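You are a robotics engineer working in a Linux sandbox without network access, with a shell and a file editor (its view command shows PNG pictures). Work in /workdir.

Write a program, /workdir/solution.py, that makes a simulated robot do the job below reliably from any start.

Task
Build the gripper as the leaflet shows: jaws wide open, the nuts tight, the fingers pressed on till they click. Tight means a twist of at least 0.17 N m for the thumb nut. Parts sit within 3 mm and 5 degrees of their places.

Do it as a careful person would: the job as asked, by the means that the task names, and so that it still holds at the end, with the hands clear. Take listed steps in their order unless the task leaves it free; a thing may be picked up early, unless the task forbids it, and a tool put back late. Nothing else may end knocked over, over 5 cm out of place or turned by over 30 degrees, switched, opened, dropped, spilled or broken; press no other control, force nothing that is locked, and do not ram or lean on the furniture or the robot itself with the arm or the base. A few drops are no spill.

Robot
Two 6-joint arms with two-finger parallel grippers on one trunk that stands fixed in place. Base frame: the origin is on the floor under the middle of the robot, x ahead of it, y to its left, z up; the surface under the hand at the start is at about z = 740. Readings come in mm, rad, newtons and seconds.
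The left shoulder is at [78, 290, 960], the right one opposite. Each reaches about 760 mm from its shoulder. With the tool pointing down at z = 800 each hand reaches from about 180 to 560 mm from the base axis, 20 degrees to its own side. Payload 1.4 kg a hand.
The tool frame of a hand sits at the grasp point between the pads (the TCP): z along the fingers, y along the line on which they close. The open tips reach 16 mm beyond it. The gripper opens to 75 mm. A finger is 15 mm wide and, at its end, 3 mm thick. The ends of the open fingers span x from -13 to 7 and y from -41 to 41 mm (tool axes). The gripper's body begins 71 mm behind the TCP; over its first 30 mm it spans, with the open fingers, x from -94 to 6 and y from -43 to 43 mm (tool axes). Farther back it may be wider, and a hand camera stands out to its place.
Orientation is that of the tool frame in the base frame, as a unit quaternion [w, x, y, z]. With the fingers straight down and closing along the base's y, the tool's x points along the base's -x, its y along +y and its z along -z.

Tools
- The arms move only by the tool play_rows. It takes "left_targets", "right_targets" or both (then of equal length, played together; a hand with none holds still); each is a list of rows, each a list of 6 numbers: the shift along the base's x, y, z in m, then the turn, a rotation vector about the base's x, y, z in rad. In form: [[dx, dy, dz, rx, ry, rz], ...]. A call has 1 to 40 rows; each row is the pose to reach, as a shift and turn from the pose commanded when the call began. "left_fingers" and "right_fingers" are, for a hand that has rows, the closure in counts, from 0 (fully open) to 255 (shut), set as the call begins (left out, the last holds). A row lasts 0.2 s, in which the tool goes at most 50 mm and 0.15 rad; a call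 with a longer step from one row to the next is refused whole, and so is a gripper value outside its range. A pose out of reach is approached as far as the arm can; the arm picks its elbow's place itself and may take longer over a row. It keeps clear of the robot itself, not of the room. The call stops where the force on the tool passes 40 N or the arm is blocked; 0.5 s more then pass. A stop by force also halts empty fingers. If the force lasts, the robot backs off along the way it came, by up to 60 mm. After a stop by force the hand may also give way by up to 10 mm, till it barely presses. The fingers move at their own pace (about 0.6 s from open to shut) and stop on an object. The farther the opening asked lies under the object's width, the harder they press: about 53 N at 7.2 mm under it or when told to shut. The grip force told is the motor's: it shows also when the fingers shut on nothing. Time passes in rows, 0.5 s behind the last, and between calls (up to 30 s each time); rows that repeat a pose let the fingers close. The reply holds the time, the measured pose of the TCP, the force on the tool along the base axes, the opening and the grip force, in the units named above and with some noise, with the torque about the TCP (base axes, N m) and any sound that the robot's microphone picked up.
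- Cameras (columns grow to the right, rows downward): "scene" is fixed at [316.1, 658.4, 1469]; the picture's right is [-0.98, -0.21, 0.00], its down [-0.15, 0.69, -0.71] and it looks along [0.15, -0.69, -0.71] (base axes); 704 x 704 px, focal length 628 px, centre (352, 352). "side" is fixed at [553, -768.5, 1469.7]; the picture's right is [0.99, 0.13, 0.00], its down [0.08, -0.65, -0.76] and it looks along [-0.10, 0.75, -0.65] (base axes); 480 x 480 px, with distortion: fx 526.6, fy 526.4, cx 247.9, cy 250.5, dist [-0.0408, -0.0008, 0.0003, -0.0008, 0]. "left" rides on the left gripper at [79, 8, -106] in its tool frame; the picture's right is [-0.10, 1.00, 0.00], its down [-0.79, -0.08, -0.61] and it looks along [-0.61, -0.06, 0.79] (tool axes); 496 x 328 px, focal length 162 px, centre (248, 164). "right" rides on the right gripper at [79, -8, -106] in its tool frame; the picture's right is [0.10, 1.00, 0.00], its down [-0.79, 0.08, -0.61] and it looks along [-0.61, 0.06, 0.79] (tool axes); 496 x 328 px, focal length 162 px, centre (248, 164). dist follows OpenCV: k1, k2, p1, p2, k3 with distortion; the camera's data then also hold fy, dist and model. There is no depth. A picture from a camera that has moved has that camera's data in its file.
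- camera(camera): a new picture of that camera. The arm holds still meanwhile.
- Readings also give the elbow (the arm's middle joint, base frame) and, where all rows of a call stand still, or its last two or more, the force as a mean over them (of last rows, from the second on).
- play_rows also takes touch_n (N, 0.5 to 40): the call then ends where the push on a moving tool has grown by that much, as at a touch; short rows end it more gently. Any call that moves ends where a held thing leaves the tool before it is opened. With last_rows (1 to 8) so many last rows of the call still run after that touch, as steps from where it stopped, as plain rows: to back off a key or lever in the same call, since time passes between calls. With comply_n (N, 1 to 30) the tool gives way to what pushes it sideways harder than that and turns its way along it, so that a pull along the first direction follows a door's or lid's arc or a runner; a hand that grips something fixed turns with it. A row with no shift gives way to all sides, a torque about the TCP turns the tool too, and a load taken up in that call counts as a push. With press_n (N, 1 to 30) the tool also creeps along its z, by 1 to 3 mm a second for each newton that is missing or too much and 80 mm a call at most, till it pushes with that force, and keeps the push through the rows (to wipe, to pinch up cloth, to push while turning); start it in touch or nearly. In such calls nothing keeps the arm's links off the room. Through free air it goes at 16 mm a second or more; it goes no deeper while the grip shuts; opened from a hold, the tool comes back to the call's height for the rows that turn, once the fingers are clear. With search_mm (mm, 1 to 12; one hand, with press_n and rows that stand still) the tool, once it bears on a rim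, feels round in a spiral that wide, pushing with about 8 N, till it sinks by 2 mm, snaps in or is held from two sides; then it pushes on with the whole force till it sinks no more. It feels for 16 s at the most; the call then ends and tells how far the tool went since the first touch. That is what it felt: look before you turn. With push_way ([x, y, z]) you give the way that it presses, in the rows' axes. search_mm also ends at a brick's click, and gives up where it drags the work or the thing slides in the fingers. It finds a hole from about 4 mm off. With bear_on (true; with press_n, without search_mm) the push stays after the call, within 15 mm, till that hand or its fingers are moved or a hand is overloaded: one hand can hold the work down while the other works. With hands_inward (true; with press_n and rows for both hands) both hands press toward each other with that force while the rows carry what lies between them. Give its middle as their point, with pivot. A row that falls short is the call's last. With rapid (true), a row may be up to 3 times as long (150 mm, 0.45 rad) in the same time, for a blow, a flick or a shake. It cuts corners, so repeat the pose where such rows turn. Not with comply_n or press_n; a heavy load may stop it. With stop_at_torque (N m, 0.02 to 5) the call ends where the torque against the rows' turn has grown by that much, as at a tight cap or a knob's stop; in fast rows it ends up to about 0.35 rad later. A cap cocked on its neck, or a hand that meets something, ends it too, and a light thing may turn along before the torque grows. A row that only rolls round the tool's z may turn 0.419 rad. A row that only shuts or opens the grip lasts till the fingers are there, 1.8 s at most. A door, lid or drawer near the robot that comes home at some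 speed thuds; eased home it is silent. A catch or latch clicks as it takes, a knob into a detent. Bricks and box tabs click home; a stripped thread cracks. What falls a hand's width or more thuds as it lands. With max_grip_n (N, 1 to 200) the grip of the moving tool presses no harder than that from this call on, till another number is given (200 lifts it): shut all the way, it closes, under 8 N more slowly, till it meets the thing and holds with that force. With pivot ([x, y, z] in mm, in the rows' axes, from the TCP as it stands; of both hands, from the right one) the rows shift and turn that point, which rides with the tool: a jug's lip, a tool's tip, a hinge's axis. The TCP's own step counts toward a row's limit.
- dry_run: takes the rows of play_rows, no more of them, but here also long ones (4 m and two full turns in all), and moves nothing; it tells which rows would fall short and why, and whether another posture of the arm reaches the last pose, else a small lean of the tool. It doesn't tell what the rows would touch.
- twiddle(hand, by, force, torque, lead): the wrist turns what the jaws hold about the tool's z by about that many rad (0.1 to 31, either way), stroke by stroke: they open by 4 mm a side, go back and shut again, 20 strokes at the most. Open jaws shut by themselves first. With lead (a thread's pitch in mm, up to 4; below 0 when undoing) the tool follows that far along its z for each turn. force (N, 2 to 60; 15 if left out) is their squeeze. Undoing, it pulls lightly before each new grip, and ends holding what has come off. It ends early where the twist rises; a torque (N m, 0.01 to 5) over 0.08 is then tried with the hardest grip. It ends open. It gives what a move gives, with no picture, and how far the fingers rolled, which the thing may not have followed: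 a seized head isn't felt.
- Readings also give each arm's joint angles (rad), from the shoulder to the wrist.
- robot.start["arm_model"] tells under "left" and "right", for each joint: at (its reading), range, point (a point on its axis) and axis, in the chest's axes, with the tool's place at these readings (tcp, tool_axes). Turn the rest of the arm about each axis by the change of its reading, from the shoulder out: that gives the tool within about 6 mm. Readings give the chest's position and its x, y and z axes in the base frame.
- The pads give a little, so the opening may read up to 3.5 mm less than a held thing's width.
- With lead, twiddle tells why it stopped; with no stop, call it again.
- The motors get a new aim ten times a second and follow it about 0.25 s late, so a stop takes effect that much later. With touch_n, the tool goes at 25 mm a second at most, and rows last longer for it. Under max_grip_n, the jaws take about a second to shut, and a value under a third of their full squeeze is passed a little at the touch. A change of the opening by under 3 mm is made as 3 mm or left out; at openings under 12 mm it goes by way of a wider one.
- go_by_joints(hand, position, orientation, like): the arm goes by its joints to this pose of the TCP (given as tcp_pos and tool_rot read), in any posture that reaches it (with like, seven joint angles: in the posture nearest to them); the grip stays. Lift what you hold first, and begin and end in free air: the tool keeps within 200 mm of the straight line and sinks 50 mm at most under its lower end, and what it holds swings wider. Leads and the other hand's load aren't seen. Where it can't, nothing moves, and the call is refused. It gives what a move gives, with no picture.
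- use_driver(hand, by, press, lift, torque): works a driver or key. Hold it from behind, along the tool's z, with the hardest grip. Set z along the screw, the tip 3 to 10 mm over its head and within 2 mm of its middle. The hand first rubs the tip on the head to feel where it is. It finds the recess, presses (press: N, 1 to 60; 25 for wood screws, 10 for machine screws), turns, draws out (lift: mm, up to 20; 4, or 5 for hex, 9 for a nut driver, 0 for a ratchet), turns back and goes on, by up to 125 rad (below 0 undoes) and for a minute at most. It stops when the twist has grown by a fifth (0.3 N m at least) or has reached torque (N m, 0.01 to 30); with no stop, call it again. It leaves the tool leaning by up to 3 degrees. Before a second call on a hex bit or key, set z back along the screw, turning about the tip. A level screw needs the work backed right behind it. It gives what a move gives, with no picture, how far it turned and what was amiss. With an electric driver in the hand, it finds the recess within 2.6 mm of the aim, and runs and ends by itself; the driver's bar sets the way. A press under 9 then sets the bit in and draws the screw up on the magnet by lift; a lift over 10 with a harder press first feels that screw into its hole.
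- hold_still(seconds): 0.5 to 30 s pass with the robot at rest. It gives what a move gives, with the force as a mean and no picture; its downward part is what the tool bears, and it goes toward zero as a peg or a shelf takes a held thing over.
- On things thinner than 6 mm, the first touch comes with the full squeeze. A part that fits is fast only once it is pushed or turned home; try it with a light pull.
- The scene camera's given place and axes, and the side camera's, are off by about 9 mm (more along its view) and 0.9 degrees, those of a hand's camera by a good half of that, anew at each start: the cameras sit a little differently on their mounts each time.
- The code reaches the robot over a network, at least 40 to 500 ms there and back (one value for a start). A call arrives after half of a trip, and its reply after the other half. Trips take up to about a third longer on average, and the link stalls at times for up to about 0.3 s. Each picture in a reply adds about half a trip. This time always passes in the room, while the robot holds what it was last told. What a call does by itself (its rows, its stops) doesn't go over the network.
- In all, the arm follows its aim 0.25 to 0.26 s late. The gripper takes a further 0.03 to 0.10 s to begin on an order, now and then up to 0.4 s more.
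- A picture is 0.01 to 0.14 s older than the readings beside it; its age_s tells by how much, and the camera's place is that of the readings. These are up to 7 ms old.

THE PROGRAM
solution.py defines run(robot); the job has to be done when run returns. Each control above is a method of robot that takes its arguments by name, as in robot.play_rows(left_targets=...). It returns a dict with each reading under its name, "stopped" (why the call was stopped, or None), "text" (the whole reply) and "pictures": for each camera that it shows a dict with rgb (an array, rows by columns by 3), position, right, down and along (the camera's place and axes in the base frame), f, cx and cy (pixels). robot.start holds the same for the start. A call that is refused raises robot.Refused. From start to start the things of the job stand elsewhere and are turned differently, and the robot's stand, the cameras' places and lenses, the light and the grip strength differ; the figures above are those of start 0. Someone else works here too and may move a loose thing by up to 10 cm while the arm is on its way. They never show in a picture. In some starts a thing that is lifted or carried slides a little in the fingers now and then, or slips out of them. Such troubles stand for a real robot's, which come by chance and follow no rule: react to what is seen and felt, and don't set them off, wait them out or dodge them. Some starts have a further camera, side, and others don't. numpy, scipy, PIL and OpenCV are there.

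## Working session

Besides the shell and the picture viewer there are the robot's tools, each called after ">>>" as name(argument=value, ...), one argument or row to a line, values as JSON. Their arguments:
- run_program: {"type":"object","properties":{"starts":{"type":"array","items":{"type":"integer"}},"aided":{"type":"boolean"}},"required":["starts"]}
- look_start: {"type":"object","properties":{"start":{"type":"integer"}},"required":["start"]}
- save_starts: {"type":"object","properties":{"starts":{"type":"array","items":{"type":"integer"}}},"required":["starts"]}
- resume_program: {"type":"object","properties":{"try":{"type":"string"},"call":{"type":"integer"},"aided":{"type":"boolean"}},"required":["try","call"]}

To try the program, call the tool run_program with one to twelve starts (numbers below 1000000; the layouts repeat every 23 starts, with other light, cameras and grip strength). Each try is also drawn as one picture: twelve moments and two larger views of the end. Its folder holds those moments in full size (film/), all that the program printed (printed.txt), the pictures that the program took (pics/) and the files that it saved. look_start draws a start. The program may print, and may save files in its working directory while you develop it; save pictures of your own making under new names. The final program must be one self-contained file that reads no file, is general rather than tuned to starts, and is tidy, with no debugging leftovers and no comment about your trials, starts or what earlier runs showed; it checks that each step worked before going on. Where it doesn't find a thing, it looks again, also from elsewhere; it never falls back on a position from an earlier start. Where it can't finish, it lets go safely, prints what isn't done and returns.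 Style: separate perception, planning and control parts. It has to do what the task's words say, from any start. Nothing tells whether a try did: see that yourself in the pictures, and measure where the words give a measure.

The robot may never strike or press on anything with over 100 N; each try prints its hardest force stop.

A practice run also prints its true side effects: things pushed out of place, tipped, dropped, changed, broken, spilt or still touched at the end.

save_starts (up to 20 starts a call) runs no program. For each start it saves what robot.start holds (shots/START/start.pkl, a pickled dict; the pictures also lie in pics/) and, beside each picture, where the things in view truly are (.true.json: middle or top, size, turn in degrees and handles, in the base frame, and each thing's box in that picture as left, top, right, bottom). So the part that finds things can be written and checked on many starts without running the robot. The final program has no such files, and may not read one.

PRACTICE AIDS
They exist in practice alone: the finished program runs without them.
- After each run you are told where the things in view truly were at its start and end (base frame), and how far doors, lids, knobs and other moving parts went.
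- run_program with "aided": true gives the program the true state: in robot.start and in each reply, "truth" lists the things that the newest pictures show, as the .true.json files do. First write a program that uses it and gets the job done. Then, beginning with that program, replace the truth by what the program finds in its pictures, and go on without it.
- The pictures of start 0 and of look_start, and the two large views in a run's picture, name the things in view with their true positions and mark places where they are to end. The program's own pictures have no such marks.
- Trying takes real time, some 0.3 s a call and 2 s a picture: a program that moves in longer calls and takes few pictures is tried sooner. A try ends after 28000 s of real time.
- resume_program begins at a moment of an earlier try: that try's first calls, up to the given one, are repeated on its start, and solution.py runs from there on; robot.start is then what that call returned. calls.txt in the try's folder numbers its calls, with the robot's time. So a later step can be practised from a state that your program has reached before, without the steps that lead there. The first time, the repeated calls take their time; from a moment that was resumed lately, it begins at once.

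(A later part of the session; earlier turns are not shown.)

```bash
cd /workdir; ls; wc -l src/*.py exp/*.py
```

```text
dev.py
exp
leaf.py
models0.py
pics
runs
shots
solution.py
src
start0
t1.py
t10.py
t11.py
t12.py
t13.py
t14.py
t15.py
t16.py
t17.py
t18.py
t2.py
t3.py
t4.py
t5.py
t6.py
t7.py
t8.py
t9.py
tools.py
truth.py
v
   95 src/10_geometry.py
  139 src/20_shape.py
  102 src/30_parts.py
  208 src/40_vision.py
  128 src/45_detect.py
   77 exp/base.py
   14 exp/e1.py
   36 exp/e2.py
   27 exp/e3.py
  826 total
```

```bash
cd /workdir; cat src/10_geometry.py src/20_shape.py src/30_parts.py
```

```text
import itertools
import math

import cv2
import numpy as np
from scipy.spatial.transform import Rotation

# ======================================================================================
# Geometry: poses are 4x4 matrices, lengths are in mm, angles in rad.
# ======================================================================================

TABLE_Z = 740.0
UP = np.array([0.0, 0.0, 1.0])
DEG = math.pi / 180
norm = np.linalg.norm


def rot_x(a):
    c, s = math.cos(a), math.sin(a)
    return np.array([[1, 0, 0], [0, c, -s], [0, s, c]])


def rot_y(a):
    c, s = math.cos(a), math.sin(a)
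    return np.array([[c, 0, s], [0, 1, 0], [-s, 0, c]])


def rot_z(a):
    c, s = math.cos(a), math.sin(a)
    return np.array([[c, -s, 0], [s, c, 0], [0, 0, 1]])


def rot_exp(vector):
    return cv2.Rodrigues(np.asarray(vector, float))[0]


def rot_log(matrix):
    return Rotation.from_matrix(matrix).as_rotvec()


def pose(position=(0, 0, 0), rotation=None):
    result = np.eye(4)
    result[:3, 3] = position
    if rotation is not None:
        result[:3, :3] = rotation
    return result


def inverse(frame):
    return pose(-frame[:3, :3].T @ frame[:3, 3], frame[:3, :3].T)


def apply(frame, points):
    return np.asarray(points, float) @ frame[:3, :3].T + frame[:3, 3]


def shifted(frame, offset):
    return pose(frame[:3, 3] + offset, frame[:3, :3])


def raised(frame, height):
    return shifted(frame, UP * height)


def twist(vector):
    """The pose made of a shift (first three numbers) and a rotation vector."""
    return pose(vector[:3], rot_exp(vector[3:]))


def untwist(frame):
    return np.r_[frame[:3, 3], rot_log(frame[:3, :3])]


def blend(start, end, share):
    turn = rot_log(end[:3, :3] @ start[:3, :3].T)
    return pose(start[:3, 3] + (end[:3, 3] - start[:3, 3]) * share, rot_exp(turn * share) @ start[:3, :3])


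def heading(vector):
    return math.atan2(vector[1], vector[0])


def wrap(angle, period=2 * math.pi):
    return (angle + period / 2) % period - period / 2


def gap(first, second):
    """Horizontal distance between two poses."""
    return norm(first[:2, 3] - second[:2, 3])


def ramp(value, low, high):
    return np.clip((value - low) / (high - low), 0, 1)


# ======================================================================================
# Shapes: unions of prisms and upright cylinders that can be ray-cast and outlined.
# ======================================================================================

MATERIALS = ("table", "steel", "plate", "gripper", "dark", "green", "yellow", "orange", "purple", "teal")
MATERIAL = {name: index for index, name in enumerate(MATERIALS)}
MAX_PLANES = 8


class Shape:
    def __init__(self, material, spacing=1.5):
        self.material, self.spacing = material, spacing
        self._prisms, self._cylinders, self._edges = [], [], []
        self.solids = []

    def _count(self, length, spacing):
        return max(1, int(length / spacing + 0.377))

    def _add_edge(self, start, end, material):
        length = norm(end - start)
        count = self._count(length, self.spacing)
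        for share in (np.arange(count) + 0.5) / count:
            self._edges.append(np.r_[start + (end - start) * share, (end - start) / length, material])

    def _add_circle(self, x, y, radius, z, material):
        count = self._count(2 * math.pi * radius, self.spacing)
        for angle in np.arange(count) * 2 * math.pi / count:
            c, s = math.cos(angle), math.sin(angle)
            self._edges.append(np.array([x + radius * c, y + radius * s, z, -s, c, 0, material]))

    def loft(self, bottom, top, material=None):
        """The convex solid between two polygons whose corners correspond."""
        material = MATERIAL[material or self.material]
        bottom, top = np.array(bottom, float), np.array(top, float)
        middle, planes = (bottom.mean(0) + top.mean(0)) / 2, []
        faces = [bottom[:3], top[:3]] + [(bottom[i - 1], bottom[i], top[i]) for i in range(len(top))]
        for a, b, c in faces:
            normal = np.cross(b - a, c - a)
            normal *= np.sign(normal @ (a - middle)) / norm(normal)
            planes.append(np.r_[normal, normal @ a])
        for i in range(len(top)):
            for start, end in ((top[i - 1], top[i]), (bottom[i - 1], bottom[i]), (bottom[i], top[i])):
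                self._add_edge(start, end, material)
        self._prisms.append((planes + planes[:1] * (MAX_PLANES - len(planes)), material))
        self.solids.append((np.r_[bottom, top], material))
        return self

    def prism(self, polygon, low, high, frame=np.eye(4), material=None):
        """A convex polygon, drawn out along the z axis of `frame`."""
        return self.loft(*(apply(frame, [(x, y, z) for x, y in polygon]) for z in (low, high)), material)

    def box(self, x0, x1, y0, y1, z0, z1, **options):
        return self.prism([(x0, y0), (x1, y0), (x1, y1), (x0, y1)], z0, z1, **options)

    def cylinder(self, x, y, radius, low, high, material=None):
        material = MATERIAL[material or self.material]
        self._cylinders.append((x, y, radius, low, high, material))
        for z in (low, high):
            self._add_circle(x, y, radius, z, material)
        corners = [(x + radius * math.cos(a), y + radius * math.sin(a), z) for a in np.arange(16) * math.pi / 8 for z in (low, high)]
        self.solids.append((np.array(corners), material))
        return self

    def hole(self, x, y, radius, z):
        """The rim of a bore; it is outlined but hides nothing."""
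        self._add_circle(x, y, radius, z, -1)
        return self

    def finish(self):
        self.planes = np.array([p for p, _ in self._prisms]).reshape(-1, MAX_PLANES, 4)
        self.cylinders = np.array(self._cylinders).reshape(-1, 6)
        self.materials = np.array([m for _, m in self._prisms] + [c[5] for c in self._cylinders])
        self.edges, self.corners = np.array(self._edges), np.concatenate([corners for corners, _ in self.solids])
        self.low, self.high = self.corners.min(0), self.corners.max(0)
        self.middle = (self.low + self.high) / 2
        self.radius = norm(self.corners - self.middle, axis=1).max() + 1
        return self

    def outline(self, eye):
        """Rows of point, direction and material along all edges, with the cylinders' contours as seen from `eye`."""
        rows = [self.edges]
        for x, y, radius, low, high, material in self.cylinders:
            towards = eye[:2] - (x, y)
            spread = math.acos(min(1, radius / max(norm(towards), 1e-6)))
            count = self._count(high - low, self.spacing)
            for angle in (heading(towards) + spread, heading(towards) - spread):
                line = np.tile([x + radius * math.cos(angle), y + radius * math.sin(angle), 0, 0, 0, 1, material], (count, 1))
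                line[:, 2] = low + (high - low) * (np.arange(count) + 0.5) / count
                rows.append(line)
        return np.concatenate(rows)

    def cast(self, eye, rays, shrink=0.0):
        """For rays from `eye`: the multiple of each ray at which it first hits, and the material and normal there."""
        depths, normals = [], []
        if len(self.planes):
            along = (rays @ self.planes[:, :, :3].reshape(-1, 3).T).reshape(len(rays), -1, MAX_PLANES)
            along[np.abs(along) < 1e-9] = 1e-9
            cross = (self.planes[:, :, 3] - shrink - self.planes[:, :, :3] @ eye) / along
            entries = np.where(along < 0, cross, -np.inf)
            enter, leave = entries.max(2), np.where(along > 0, cross, np.inf).min(2)
            depths.append(np.where((enter < leave) & (enter > 0), enter, np.inf))
            normals.append(self.planes[np.arange(len(self.planes)), entries.argmax(2), :3])
        if len(self.cylinders):
            offset, radius = eye[:2] - self.cylinders[:, :2], self.cylinders[:, 2] - shrink
            a = (rays[:, :2] ** 2).sum(1)[:, None] + 1e-12
            b = rays[:, :2] @ offset.T
            square = b * b - a * ((offset ** 2).sum(1) - radius ** 2)
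            root = np.sqrt(np.maximum(square, 0))
            caps = (self.cylinders[:, 3:5] + (shrink, -shrink) - eye[2]) / (rays[:, 2, None, None] + 1e-12)
            wall = (-b - root) / a
            enter, leave = np.maximum(wall, caps.min(2)), np.minimum((-b + root) / a, caps.max(2))
            depths.append(np.where((square > 0) & (enter < leave) & (enter > 0), enter, np.inf))
            normal = np.zeros(enter.shape + (3,))
            normal[..., :2] = (offset + wall[..., None] * rays[:, None, :2]) / radius[:, None]
            normal[enter > wall] = UP
            normals.append(normal)
        depths, normals = np.concatenate(depths, 1), np.concatenate(normals, 1)
        rows, first = np.arange(len(rays)), depths.argmin(1)
        return depths[rows, first], self.materials[first], normals[rows, first]


def cast_rays(bodies, eye, rays, shrink=0.0):
    """Ray-cast a list of (shape, pose): depth, material, normal and index of the body hit (-1 for none)."""
    depth, material = np.full(len(rays), np.inf), np.zeros(len(rays), int)
    normal, owner = np.zeros((len(rays), 3)), np.full(len(rays), -1)
    units = rays / norm(rays, axis=1)[:, None]
    for index, (shape, frame) in enumerate(bodies):
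        centre = apply(frame, shape.middle) - eye
        near = np.flatnonzero(centre @ centre - np.maximum(units @ centre, 0) ** 2 < shape.radius ** 2)
        if not len(near):
            continue
        hit, kind, facing = shape.cast(apply(inverse(frame), eye), rays[near] @ frame[:3, :3], shrink)
        closer = hit < depth[near]
        rows = near[closer]
        depth[rows], material[rows], owner[rows] = hit[closer], kind[closer], index
        normal[rows] = facing[closer] @ frame[:3, :3].T
    return depth, material, normal, owner


# ======================================================================================
# The kit and the hand. A part's frame lies in the middle of its underside as assembled.
# ======================================================================================

DECK = 12.0
STUDS = [(-27.0, -46.5), (27.0, -46.5), (27.0, 46.5), (-27.0, 46.5)]
HALF_TURN = pose(rotation=rot_z(math.pi))
TOOTH_PITCH = 2.5 * math.pi


def make_palm():
    shape = Shape("dark", 2.0).box(-87.6, 87.6, -61.7, 61.7, 0, DECK, material="plate")
    shape.cylinder(0, 0, 4, DECK, DECK + 13.5, "steel")
    for frame in (np.eye(4), HALF_TURN):
        shape.box(24.2, 79.8, -11.9, 11.9, DECK, DECK + 3.8, frame=frame)
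        shape.box(66.0, 71.7, 16.25, 35.65, DECK, DECK + 7, frame=frame)
        shape.box(46.15, 53.85, 38.3, 59.8, DECK, DECK + 11.85, frame=frame)
        shape.box(-53.85, -46.15, 38.3, 59.8, DECK, DECK + 11.85, frame=frame)
    for x, y in STUDS:
        shape.cylinder(x, y, 5, DECK, DECK + 11.8, "steel").cylinder(x, y, 3, DECK + 11.8, 39.5, "steel")
    return shape.finish()


def make_pinion():
    shape = Shape("yellow").cylinder(0, 0, 12.0, 0.15, 11.85).hole(0, 0, 4.0, 11.85)
    tooth = [(11.7, -2.05), (15, -1.8), (17.4, -0.5), (17.4, 0.5), (15, 1.8), (11.7, 2.05)]
    for i in range(12):
        shape.prism(tooth, 0.15, 11.85, pose(rotation=rot_z(i * 30 * DEG)))
    return shape.finish()


def make_rack():
    shape = Shape("orange", 2.0).box(-56, 56, -11.8, 6.45, 0.15, 11.85)
    shape.box(-54.9, -37.3, -4.8, 4.65, 11.85, 19.75).box(-51.7, -40.5, -4.8, 4.65, 19.75, 34.6)
    for x in -34.2 + TOOTH_PITCH * np.arange(12):
        shape.prism([(x - 3.3, 6.45), (x + 3.3, 6.45), (x + 0.7, 11.8), (x - 0.7, 11.8)], 0.15, 11.85)
    return shape.finish()


def make_finger():
    shape = Shape("teal").box(-9.9, 9.9, -21, -4.1, 0, 19).box(-5.3, 5.3, 4.05, 19.85, 38.2, 61)
    upright = pose(rotation=np.array([[0, 0, 1], [1, 0, 0], [0, 1, 0]]))
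    return shape.prism([(-4.1, 0), (21, 0), (21, 38.2), (2.9, 38.2), (-4.1, 19)], -9.9, 9.9, upright).finish()


def make_jaw(side):
    """One finger of the robot's hand; its gripping face is the plane y = 0."""
    shape = Shape("gripper", 2.5)
    levels = [(15.6, -3.5, 2.7), (4, -14.8, 5), (-8.8, -23, 6.85), (-49.4, -50.7, 23.65), (-62.4, -60, 23.8)]
    rings = [[(6, 0, z), (6, side * thick, z), (back, side * thick, z), (back, 0, z)] for z, back, thick in levels]
    for lower, upper in zip(rings, rings[1:]):
        shape.loft(lower, upper)
    return shape.finish()


PALM = make_palm()
SHAPES = {
    "wheel": Shape("green", 1.2).cylinder(0, 0, 10, 0.6, 11.3).hole(0, 0, 5.2, 11.3).finish(),
    "pinion": make_pinion(),
    "rack": make_rack(),
    "keeper": Shape("purple", 2.0).box(-54, 54, -15.5, 15.5, 0, 6).hole(27, 0, 3.1, 6).hole(-27, 0, 3.1, 6).finish(),
    "nut": Shape("yellow", 1.2).cylinder(0, 0, 12, 4.5, 13.9).cylinder(0, 0, 6.8, 0, 4.5).hole(0, 0, 3.1, 13.9).finish(),
    "finger": make_finger(),
    "pad": Shape("dark").box(-10, 10, -12, 12, 0, 27.5).finish(),
}
STAND_HEIGHT = 9.0


def rest(kind, rotation, lift=0.0):
    """The pose of a part that lies on the table with its middle over the origin."""
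    corners = SHAPES[kind].corners @ rotation.T
    middle = rotation @ SHAPES[kind].middle
    return pose((-middle[0], -middle[1], TABLE_Z + lift - min(0, corners[:, 2].min())), rotation)


UPRIGHT, ON_FRONT, ON_BACK = np.eye(3), rot_x(-math.pi / 2), rot_x(math.pi / 2)
ON_LEFT, ON_RIGHT, UPSIDE_DOWN = rot_y(-math.pi / 2), rot_y(math.pi / 2), rot_x(math.pi)
FULL, HALF = 2 * math.pi, math.pi

# The ways in which each part can lie, each with the turn about the vertical after which it looks the same (0: round).
RESTS = {
    "wheel": [(rest("wheel", UPRIGHT), 0), (rest("wheel", ON_BACK), HALF)],
    "pinion": [(rest("pinion", UPRIGHT), 30 * DEG)],
    "rack": [(rest("rack", way), FULL) for way in (UPRIGHT, ON_BACK, ON_FRONT)],
    "keeper": [(rest("keeper", UPRIGHT, STAND_HEIGHT), HALF), (rest("keeper", UPRIGHT), HALF)],
    "nut": [(rest("nut", UPRIGHT), 0), (rest("nut", UPSIDE_DOWN), 0), (rest("nut", ON_BACK), FULL)],
    "finger": [(rest("finger", way), FULL) for way in (ON_LEFT, ON_RIGHT, UPRIGHT, ON_FRONT)],
    "pad": [(rest("pad", way), HALF) for way in (UPRIGHT, ON_LEFT, ON_BACK)],
}
COUNTS = {"wheel": 4, "pinion": 1, "rack": 2, "keeper": 2, "nut": 4, "finger": 2, "pad": 2}

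JAWS = {side: make_jaw(side) for side in (1, -1)}
SLIDES = {side: Shape("gripper", 2.5).box(-30, 6, *sorted((23.8 * side, -34.8 * side)), -69.7, -63.1).finish() for side in (1, -1)}
HAND_BODY = Shape("plate").box(-94, -2, -60, 60, -125, -72).finish()


def hand_bodies(side, opening, tool=np.eye(4)):
    """The parts of a hand that its own camera sees; `side` is 1 for the left hand and -1 for the right."""
    jaws = [(JAWS[s], tool @ pose((0, s * opening / 2, 0))) for s in (1, -1)]
    return jaws + [(SLIDES[side], tool @ pose((0, side * opening / 2, 0))), (HAND_BODY, tool)]
```

```bash
cd /workdir; cat src/40_vision.py src/45_detect.py; cat dev.py tools.py truth.py
```

```text
# ======================================================================================
# Perception, part 1: pictures, and fitting a shape's edges to them.
# ======================================================================================

HUES = {"green": (115, 28), "yellow": (44, 13), "orange": (17, 13), "purple": (276, 35), "teal": (172, 24)}
TABLE_TINT = np.array([0.93, 1.0, 1.04], np.float32)


class Picture:
    """One image with the pose of its camera and a mask of the pixels that the robot's own hand leaves free."""

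    def __init__(self, data, camera):
        self.rgb = data["rgb"].astype(np.float32)
        self.f, self.centre = data["f"], np.array([data["cx"], data["cy"]]) - 0.5
        self.camera = camera
        self.free = np.ones(self.rgb.shape[:2], np.uint8)
        self._maps = {}
        coarse = self.rgb[::4, ::4].reshape(-1, 3) + 1
        bluish = coarse[(coarse[:, 2] > 1.01 * coarse[:, 0]) & (coarse[:, 0] > 0.7 * coarse[:, 2])
                        & (coarse[:, 1] > coarse[:, 0]) & (coarse[:, 1] > 40)]
        table = np.median(bluish, axis=0) if len(bluish) > 200 else np.median(coarse) * TABLE_TINT
        self.balance = (TABLE_TINT / table).astype(np.float32)

    def project(self, points):
        local = apply(inverse(self.camera), points)
        return self.centre + self.f * local[..., :2] / np.maximum(local[..., 2:], 1e-3)

    def rays(self, pixels):
        flat = (np.asarray(pixels, float) - self.centre) / self.f
        return np.concatenate([flat, np.ones(flat.shape[:-1] + (1,))], -1) @ self.camera[:3, :3].T

    def on_plane(self, pixels, z):
        rays, eye = self.rays(pixels), self.camera[:3, 3]
        return eye + rays * ((z - eye[2]) / np.minimum(rays[..., 2:], -1e-3))

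    def usable(self, pixels, border=3):
        height, width = self.free.shape
        u, v = np.clip(pixels[..., 0], -1, width), np.clip(pixels[..., 1], -1, height)
        inside = (u >= border) & (u < width - 1 - border) & (v >= border) & (v < height - 1 - border)
        return inside & (self.free[np.rint(v * inside).astype(int), np.rint(u * inside).astype(int)] > 0)

    def likeness(self, material):
        """How much each pixel looks like the material, from 0 to 1."""
        if material not in self._maps:
            if "hsv" not in self._maps:
                self._maps["hsv"] = cv2.cvtColor(cv2.GaussianBlur(self.rgb, (0, 0), 0.5) * self.balance, cv2.COLOR_RGB2HSV)
            hue, saturation, value = cv2.split(self._maps["hsv"])
            if material in HUES:
                middle, width = HUES[material]
                away = np.abs((hue - middle + 180) % 360 - 180)
                found = ramp(away, 1.3 * width, 0.7 * width) * ramp(saturation, 0.22, 0.42) * ramp(saturation * value, 0.04, 0.1)
            elif material == "table":
                found = ramp(value, 1.5, 1.3) * ramp(value, 0.3, 0.45) * ramp(saturation, 0.32, 0.22)
            else:
                found = ramp(value, 0.62, 0.36) * ramp(saturation * value, 0.16, 0.09)
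            self._maps[material] = found.astype(np.float32)
        return self._maps[material]


def lookup(image, pixels):
    """Bilinear samples of an image at an array of pixels (rows x columns x 2)."""
    return cv2.remap(image, pixels.astype(np.float32), None, cv2.INTER_LINEAR, borderMode=cv2.BORDER_REPLICATE)


class Outline:
    """The visible edge samples of some bodies in a picture. Normals point away from the body's own material."""

    def __init__(self, picture, bodies, others=(), creases=False):
        eye, rows, index = picture.camera[:3, 3], [], []
        for number, (shape, frame) in enumerate(bodies):
            local = shape.outline(apply(inverse(frame), eye))
            rows.append(np.c_[apply(frame, local[:, :3]), local[:, 3:6] @ frame[:3, :3].T, local[:, 6]])
            index.append(np.c_[np.full(len(local), number), np.arange(len(local))])
        rows, index = np.concatenate(rows), np.concatenate(index)
        scene = list(bodies) + list(others)
        keep = picture.usable(picture.project(rows[:, :3])) & ((rows[:, 6] >= MATERIAL["gripper"]) | (rows[:, 6] < 0))
        rows, index = rows[keep], index[keep]
        keep = cast_rays(scene, eye, rows[:, :3] - eye, 0.15)[0] > 1
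        rows, index = rows[keep], index[keep]
        pixels = picture.project(rows[:, :3])
        tangents = picture.project(rows[:, :3] + 0.1 * rows[:, 3:6]) - pixels
        stretch = norm(tangents, axis=1) + 1e-9
        normals = np.c_[tangents[:, 1], -tangents[:, 0]] / stretch[:, None]
        sides = np.concatenate([pixels - 0.9 * normals, pixels + 0.9 * normals])
        _, material, facing, _ = cast_rays(scene, eye, picture.rays(sides))
        material, facing = material.reshape(2, -1), facing.reshape(2, -1, 3)
        own, rim = rows[:, 6].astype(int), rows[:, 6] < 0
        own[rim] = material[0, rim]
        inside = material == own
        normals[inside[1] & ~inside[0]] *= -1
        beyond = np.where(inside[0], material[1], material[0])
        contour = (inside[0] != inside[1]) & ~((own == MATERIAL["dark"]) & (beyond == MATERIAL["gripper"]))
        crease = inside.all(0) & (rim | ((facing[0] * facing[1]).sum(1) < 0.6)) & (own > MATERIAL["dark"])
        keep = contour | (crease & creases)
        self.points, self.pixels, self.normals = rows[keep, :3], pixels[keep], normals[keep]
        self.material, self.contour, self.index = own[keep], contour[keep], index[keep]
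        self.weight = np.minimum(1, 10 * stretch[keep])

    def __len__(self):
        return len(self.points)

    def _likeness(self, picture, pixels):
        result = np.zeros(pixels.shape[:2], np.float32)
        for material in np.unique(self.material):
            rows = self.material == material
            result[rows] = lookup(picture.likeness(MATERIALS[material]), pixels[rows])
        return result

    def evidence(self, picture, shifts):
        """For each shift of the whole outline: how well the material lies just inside it and not just outside."""
        moved = self.pixels[:, None] + shifts[None]
        step = 1.5 * self.normals[:, None]
        contrast = self._likeness(picture, moved - step) - self._likeness(picture, moved + step)
        weight = self.weight * self.contour
        return weight @ contrast / (weight.sum() + 1e-6)

    def best_shift(self, picture, reach):
        """The shift in pixels, at most `reach`, that lays the outline best on the picture, and its evidence."""
        stride = 1.0 if reach < 6 else 1.5
        steps = np.arange(-int(reach / stride), int(reach / stride) + 1) * stride
        shifts = np.stack(np.meshgrid(steps, steps), -1).reshape(-1, 2)
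        score = self.evidence(picture, shifts)
        best = np.argmax(score - 0.04 * (shifts ** 2).sum(1) / reach ** 2)
        return shifts[best], score[best]

    def candidates(self, picture, reach):
        """Up to three edges along each sample's normal: their offsets in pixels and their credibility."""
        offsets = np.arange(-reach - 2, reach + 2.01, 0.5)
        line = self.pixels[:, None] + offsets[None, :, None] * self.normals[:, None]
        along = np.c_[-self.normals[:, 1], self.normals[:, 0]][:, None] * 0.7
        profile = (lookup(picture.rgb, line - along) + lookup(picture.rgb, line) + lookup(picture.rgb, line + along)) / 3
        profile = (profile[:, :-2] + 2 * profile[:, 1:-1] + profile[:, 2:]) / 4
        slope = norm(profile[:, 2:] - profile[:, :-2], axis=2)
        left, middle, right = slope[:, 1:-3], slope[:, 2:-2], slope[:, 3:-1]
        like = self._likeness(picture, line)
        inner, outer = like[:, 1:-7], like[:, 7:-1]
        plain = (self.material <= MATERIAL["dark"])[:, None]
        level = profile.sum(2) + 15
        darker = ramp(level[:, 6:] / level[:, :-6], 1.15, 1.7) * (0.3 + 0.7 * inner)
        fitting = np.where(plain, darker, ramp(inner - outer, 0.1, 0.6))
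        fitting = np.where(self.contour[:, None], fitting, 0.6 * np.maximum(inner, outer))
        score = fitting * ramp(middle, 5, 16) * ((middle >= left) & (middle > right))
        place = offsets[4:-4] + 0.25 * (left - right) / np.minimum(left - 2 * middle + right, -1e-6)
        order = np.argsort(-score, axis=1)[:, :3]
        return np.take_along_axis(place, order, 1), np.take_along_axis(score, order, 1)


class Fit:
    """Result of `fit_pose`: the pose, its covariance in the pose's own axes, and the share of edges that agree."""

    def __init__(self, frame, covariance, agreement=0.0, samples=0):
        self.pose, self.covariance, self.agreement, self.samples = frame, covariance, agreement, samples

    def good(self, agreement=0.6, samples=12):
        return self.agreement >= agreement and self.samples >= samples


def spread(shift, turn):
    """Covariance of a pose from standard deviations in mm and degrees."""
    return np.diag(np.r_[np.ones(3) * shift, np.ones(3) * np.asarray(turn) * DEG] ** 2)


def pixel_jacobian(picture, frame, points):
    """How the pixels of points that ride on `frame` move with a twist in the frame's axes (points x 2 x 6)."""
    to_camera = inverse(picture.camera) @ frame
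    local = apply(inverse(frame), points)
    seen = apply(to_camera, local)
    shift = picture.f / seen[:, 2, None, None] * (to_camera[:2, :3] - (seen[:, :2] / seen[:, 2:])[:, :, None] * to_camera[2, :3])
    return np.concatenate([shift, np.cross(local[:, None], shift)], 2)


def fit_pose(picture, bodies, frame, covariance, others=(), search=0.0, reaches=(4, 2)):
    """Move `frame`, on which the (shape, pose) `bodies` ride, until their edges lie on the picture's."""
    start, prior = frame, np.linalg.inv(covariance)
    result = Fit(frame, covariance)

    def outline_at(creases):
        return Outline(picture, [(shape, frame @ offset) for shape, offset in bodies], others, creases)

    if search:
        outline = outline_at(False)
        if len(outline) < 6:
            return result
        shift, _ = outline.best_shift(picture, search)
        jacobian = pixel_jacobian(picture, frame, outline.points).reshape(-1, 6)
        weight = 2.0 / len(outline)
        frame = frame @ twist(np.linalg.solve(prior + weight * jacobian.T @ jacobian,
                                              weight * jacobian.T @ np.tile(shift, len(outline))))
    for reach in reaches:
        outline = outline_at(reach <= 2)
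        if len(outline) < 6:
            return result
        places, scores = outline.candidates(picture, reach)
        jacobian = np.einsum("nij,ni->nj", pixel_jacobian(picture, frame, outline.points), outline.normals)
        drift, step, rows = untwist(inverse(start) @ frame), np.zeros(6), np.arange(len(outline))
        trust = 6.0 / (1 + len(outline) / 250)
        for width in np.r_[np.geomspace(0.7 * reach, 0.45, 7), 0.45]:
            misses = places - (jacobian @ step)[:, None]
            votes = scores / (1 + (misses / width) ** 2) ** 2
            best = votes.argmax(1)
            weight = votes[rows, best] * outline.weight * trust
            information = prior + jacobian.T @ (jacobian * weight[:, None])
            step = np.linalg.solve(information, jacobian.T @ (weight * places[rows, best]) - prior @ drift)
        frame = frame @ twist(step)
    agrees = ((np.abs(misses) < 0.8) & (scores > 0.25)).any(1)[outline.contour]
    return Fit(frame, np.linalg.inv(information), agrees.mean() if len(agrees) else 0.0, len(agrees))


# ======================================================================================
# Perception, part 2: finding things in a picture without knowing where they are.
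# ======================================================================================

WORK_AREA = ((150, 900), (-720, 720))


def paint(picture, bodies, corner=(0, 0), size=None):
    """An image of the bodies' materials (0 elsewhere), drawn from the lowest solid to the highest."""
    image = np.zeros(picture.free.shape if size is None else size[::-1], np.uint8)
    solids = [(apply(frame, corners), material) for shape, frame in bodies for corners, material in shape.solids]
    for corners, material in sorted(solids, key=lambda solid: solid[0][:, 2].max()):
        pixels = np.clip(picture.project(corners) - corner, -2000, 2000)
        cv2.fillConvexPoly(image, cv2.convexHull(np.rint(16 * pixels).astype(np.int32)), int(material), cv2.LINE_8, 4)
    return image


def grown(mask, pixels):
    return cv2.dilate(mask, cv2.getStructuringElement(cv2.MORPH_ELLIPSE, (2 * pixels + 1,) * 2))


def crop(image, corner, size):
    return cv2.warpAffine(image, np.float32([[1, 0, -corner[0]], [0, 1, -corner[1]]]), tuple(int(n) for n in size), flags=cv2.INTER_NEAREST)


def slide(picture, open_area, bodies, frame, reach):
    """Slide the bodies over the table, by at most `reach` pixels, to where their colours are. Gives score and pose."""
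    placed = [(shape, frame @ offset) for shape, offset in bodies]
    pixels = np.concatenate([picture.project(apply(at, shape.corners)) for shape, at in placed])
    corner = np.floor(pixels.min(0)).astype(int)
    size = np.ceil(pixels.max(0)).astype(int) - corner + 1
    if size.max() > 600:
        return -np.inf, frame
    labels = paint(picture, placed, corner, tuple(size))
    window, score = (corner - reach, size + 2 * reach), 0
    for material in np.unique(labels[labels > MATERIAL["steel"]]):
        if material == MATERIAL["plate"]:
            votes = -0.5 * crop(picture.likeness("dark"), *window)
        else:
            votes = 2 * crop(picture.likeness(MATERIALS[material]), *window) - 1
        score = score + cv2.matchTemplate(votes * crop(open_area, *window), np.float32(labels == material), cv2.TM_CCORR)
    _, best, _, place = cv2.minMaxLoc(score)
    middle = apply(placed[0][1], placed[0][0].middle)
    moved = picture.on_plane(picture.project(middle) + place - reach, middle[2])
    return best, shifted(frame, moved - middle)


def blobs(picture, material, open_area, smallest, largest):
    """Patches of a material on the table, with an area between two bounds in square mm: (place, pixels, radius)."""
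    mask = np.uint8(picture.likeness(material) * open_area > 0.5)
    count, labels, stats, centres = cv2.connectedComponentsWithStats(mask)
    found = []
    for index in 1 + np.flatnonzero(stats[1:, cv2.CC_STAT_AREA] >= 12):
        place = picture.on_plane(centres[index], TABLE_Z + 10)
        depth = apply(inverse(picture.camera), place)[2]
        area = stats[index, cv2.CC_STAT_AREA] * (depth / picture.f) ** 2
        if smallest < area < largest and all(low < value < high for value, (low, high) in zip(place, WORK_AREA)):
            found.append((place, stats[index, cv2.CC_STAT_AREA], int(stats[index, 2:4].max() / 2)))
    return sorted(found, key=lambda blob: -blob[1])


def on_table(frame, shift, height, tilt, turn):
    """Covariance, in the frame's own axes, of a thing that lies on the table."""
    axes = np.kron(np.eye(2), frame[:3, :3].T)
    return axes @ spread((shift, shift, height), (tilt, tilt, turn)) @ axes.T


def stands_on_table(picture, bodies):
    """Whether the table, and not the leaflet with its drawings of the same parts, is seen around the bodies."""
    mask = np.uint8(paint(picture, bodies) > 0)
    ring = (grown(mask, 5) > grown(mask, 2)) & (picture.free > 0)
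    return ring.any() and np.mean(picture.likeness("table")[ring]) > 0.45


def find_parts(picture, known, kinds):
    """The loose parts that the picture shows besides the `known` bodies: a list of (kind, index of its rest, fit)."""
    found = []
    open_area = np.float32(picture.free & (grown(paint(picture, known), 2) == 0))
    for material in dict.fromkeys(SHAPES[kind].material for kind in kinds):
        tried = []
        while True:
            patches = [blob for blob in blobs(picture, material, open_area, 130, 2600 if material == "dark" else 9000)
                       if all(norm(blob[0] - place) > 4 for place in tried)]
            if not patches:
                break
            place, pixels, radius = patches[0]
            tried.append(place)
            guesses = []
            for kind in (kind for kind in kinds if SHAPES[kind].material == material):
                for index, (lying, period) in enumerate(RESTS[kind]):
                    turns = np.arange(0, period - 0.01, (15 if period > 1 else 7.5) * DEG) if period else [0]
                    slid = [slide(picture, open_area, [(SHAPES[kind], np.eye(4))], pose((*place[:2], 0), rot_z(turn)) @ lying, radius)
                            for turn in turns]
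                    guesses += [(score, kind, index, frame) for score, frame in sorted(slid, key=lambda g: -g[0])[:2]]
            guesses.sort(key=lambda guess: -guess[0])
            fits = []
            for score, kind, index, frame in guesses[:6]:
                if score > max(0.2 * pixels, 0.6 * guesses[0][0]):
                    turn = 8 if RESTS[kind][index][1] else 0.01
                    fit = fit_pose(picture, [(SHAPES[kind], np.eye(4))], frame, on_table(frame, 6, 2.5, 0.7, turn), known, reaches=(4, 3, 2))
                    fits.append((fit.agreement + 0.3 * score / guesses[0][0] - 0.1 * (index > (kind == "finger")), kind, index, fit))
            if fits:
                _, kind, index, fit = max(fits, key=lambda entry: entry[0])
                body = [(SHAPES[kind], fit.pose)]
                if fit.good(0.75 if material == "dark" else 0.55) and stands_on_table(picture, body):
                    found.append((kind, index, fit))
                    open_area *= grown(paint(picture, body), 2) == 0
    return found


def find_palm(picture, assembly, others=(), near=None):
    """Search for the palm with the parts that are on it, near a pose or anywhere."""
    open_area = np.float32(picture.free)
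    if near is None:
        places = [place for place, _, _ in blobs(picture, "dark", open_area, 500, 3500)]
        seeds = [pose((*place[:2], TABLE_Z), rot_z(turn * DEG)) @ pose((-52, 0, 0)) for place in places for turn in range(0, 360, 12)]
        reach = 15
    else:
        seeds, reach = [near @ pose(rotation=rot_z(turn * DEG)) for turn in range(-60, 61, 6)], 130
    guesses = []
    for seed in seeds:
        pixels = int(min(100, reach * picture.f / norm(seed[:3, 3] - picture.camera[:3, 3])))
        guesses.append(slide(picture, open_area, assembly, seed, pixels))
    guesses.sort(key=lambda guess: -guess[0])
    fits = [fit_pose(picture, assembly, frame, on_table(frame, 8, 3, 1, 6), others, search=8, reaches=(6, 4, 3, 2)) for _, frame in guesses[:6]]
    return max(fits, key=lambda fit: fit.agreement * (fit.samples > 60), default=Fit(np.eye(4), None))


import glob,pickle,json,sys
def source(upto='99',skip=()):
    return ''.join(open(f).read() for f in sorted(glob.glob('/workdir/src/[0-9]*.py')) if f.split('/')[-1][:2]<=upto and f.split('/')[-1][:2] not in skip)
for _f in sorted(glob.glob('/workdir/src/[0-9]*.py')): exec(compile(open(_f).read(),_f,'exec'))
np.set_printoptions(precision=2,suppress=True,linewidth=200)
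import tools
from tools import sheet,bright,pics
def given(p): return pose(p['position'],np.array([p['right'],p['down'],p['along']]).T)
def draw(pic,bodies,others=(),fx=4,box=None,pad=12,creases=True,gamma=.7):
    o=Outline(pic,bodies,others,creases)
    if box is None:
        px=np.concatenate([pic.project(apply(f,s.corners)) for s,f in bodies])
        H,W=pic.free.shape
        x0,y0=np.clip(px.min(0)-pad,0,[W-20,H-20]).astype(int);x1,y1=np.clip(px.max(0)+pad,[x0+20,y0+20],[W,H]).astype(int)
    else: x0,y0,x1,y1=box
    if fx>50: fx=fx/max(x1-x0,y1-y0)
    im=cv2.resize(bright(pic.rgb[y0:y1,x0:x1],gamma),None,fx=fx,fy=fx,interpolation=cv2.INTER_CUBIC)
    for p,c in zip(o.pixels,o.contour):
        u=((p-[x0,y0]+.5)*fx-.5)*16
        cv2.circle(im,(int(u[0]),int(u[1])),18,(255,255,255) if c else (0,0,255),-1,cv2.LINE_AA,4)
    return im
import sys;sys.path.insert(0,'/workdir/exp')
from base import *
import glob,json
def sheet(ims,cols,name='v/a.png',fx=1,labels=None):
    out=[]
    for k,im in enumerate(ims):
        im=np.ascontiguousarray(im)
        if fx!=1: im=cv2.resize(im,None,fx=fx,fy=fx,interpolation=cv2.INTER_CUBIC if fx>1 else cv2.INTER_AREA)
        else: im=im.copy()
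        cv2.putText(im,str(labels[k] if labels else k),(3,14),0,.5,(255,255,0),1);out.append(im)
    H=max(i.shape[0] for i in out);W=max(i.shape[1] for i in out)
    out=[np.pad(i,((0,H-i.shape[0]),(0,W-i.shape[1]),(0,0))) for i in out]
    while len(out)%cols: out.append(out[0]*0)
    cv2.imwrite(name,np.vstack([np.hstack(out[r:r+cols]) for r in range(0,len(out),cols)])[:,:,::-1])
def pics(run):
    L=pickle.load(open(f'runs/{run}/log.pkl','rb'));out=[]
    for e in L:
        if e['kind']=='pic':
            p=dict(e['o']['pictures'][e['cam']]);p.update({k:v for k,v in e.items() if k not in('o',)});p['truth']=e['o'].get('truth');out.append(p)
    return out
def bright(im,g=.7): return (255*(im/255.)**g).astype(np.uint8)
import json, glob, numpy as np
def things(i, folder='shots'):
    out=[]
    for f in sorted(glob.glob(f'{folder}/{i}/pics/000_*.true.json')):
        for t in json.load(open(f))['things']:
            if not any(o['name']==t['name'] and o['centre']==t['centre'] for o in out): out.append(t)
    return sorted(out,key=lambda t:t['name'])
```

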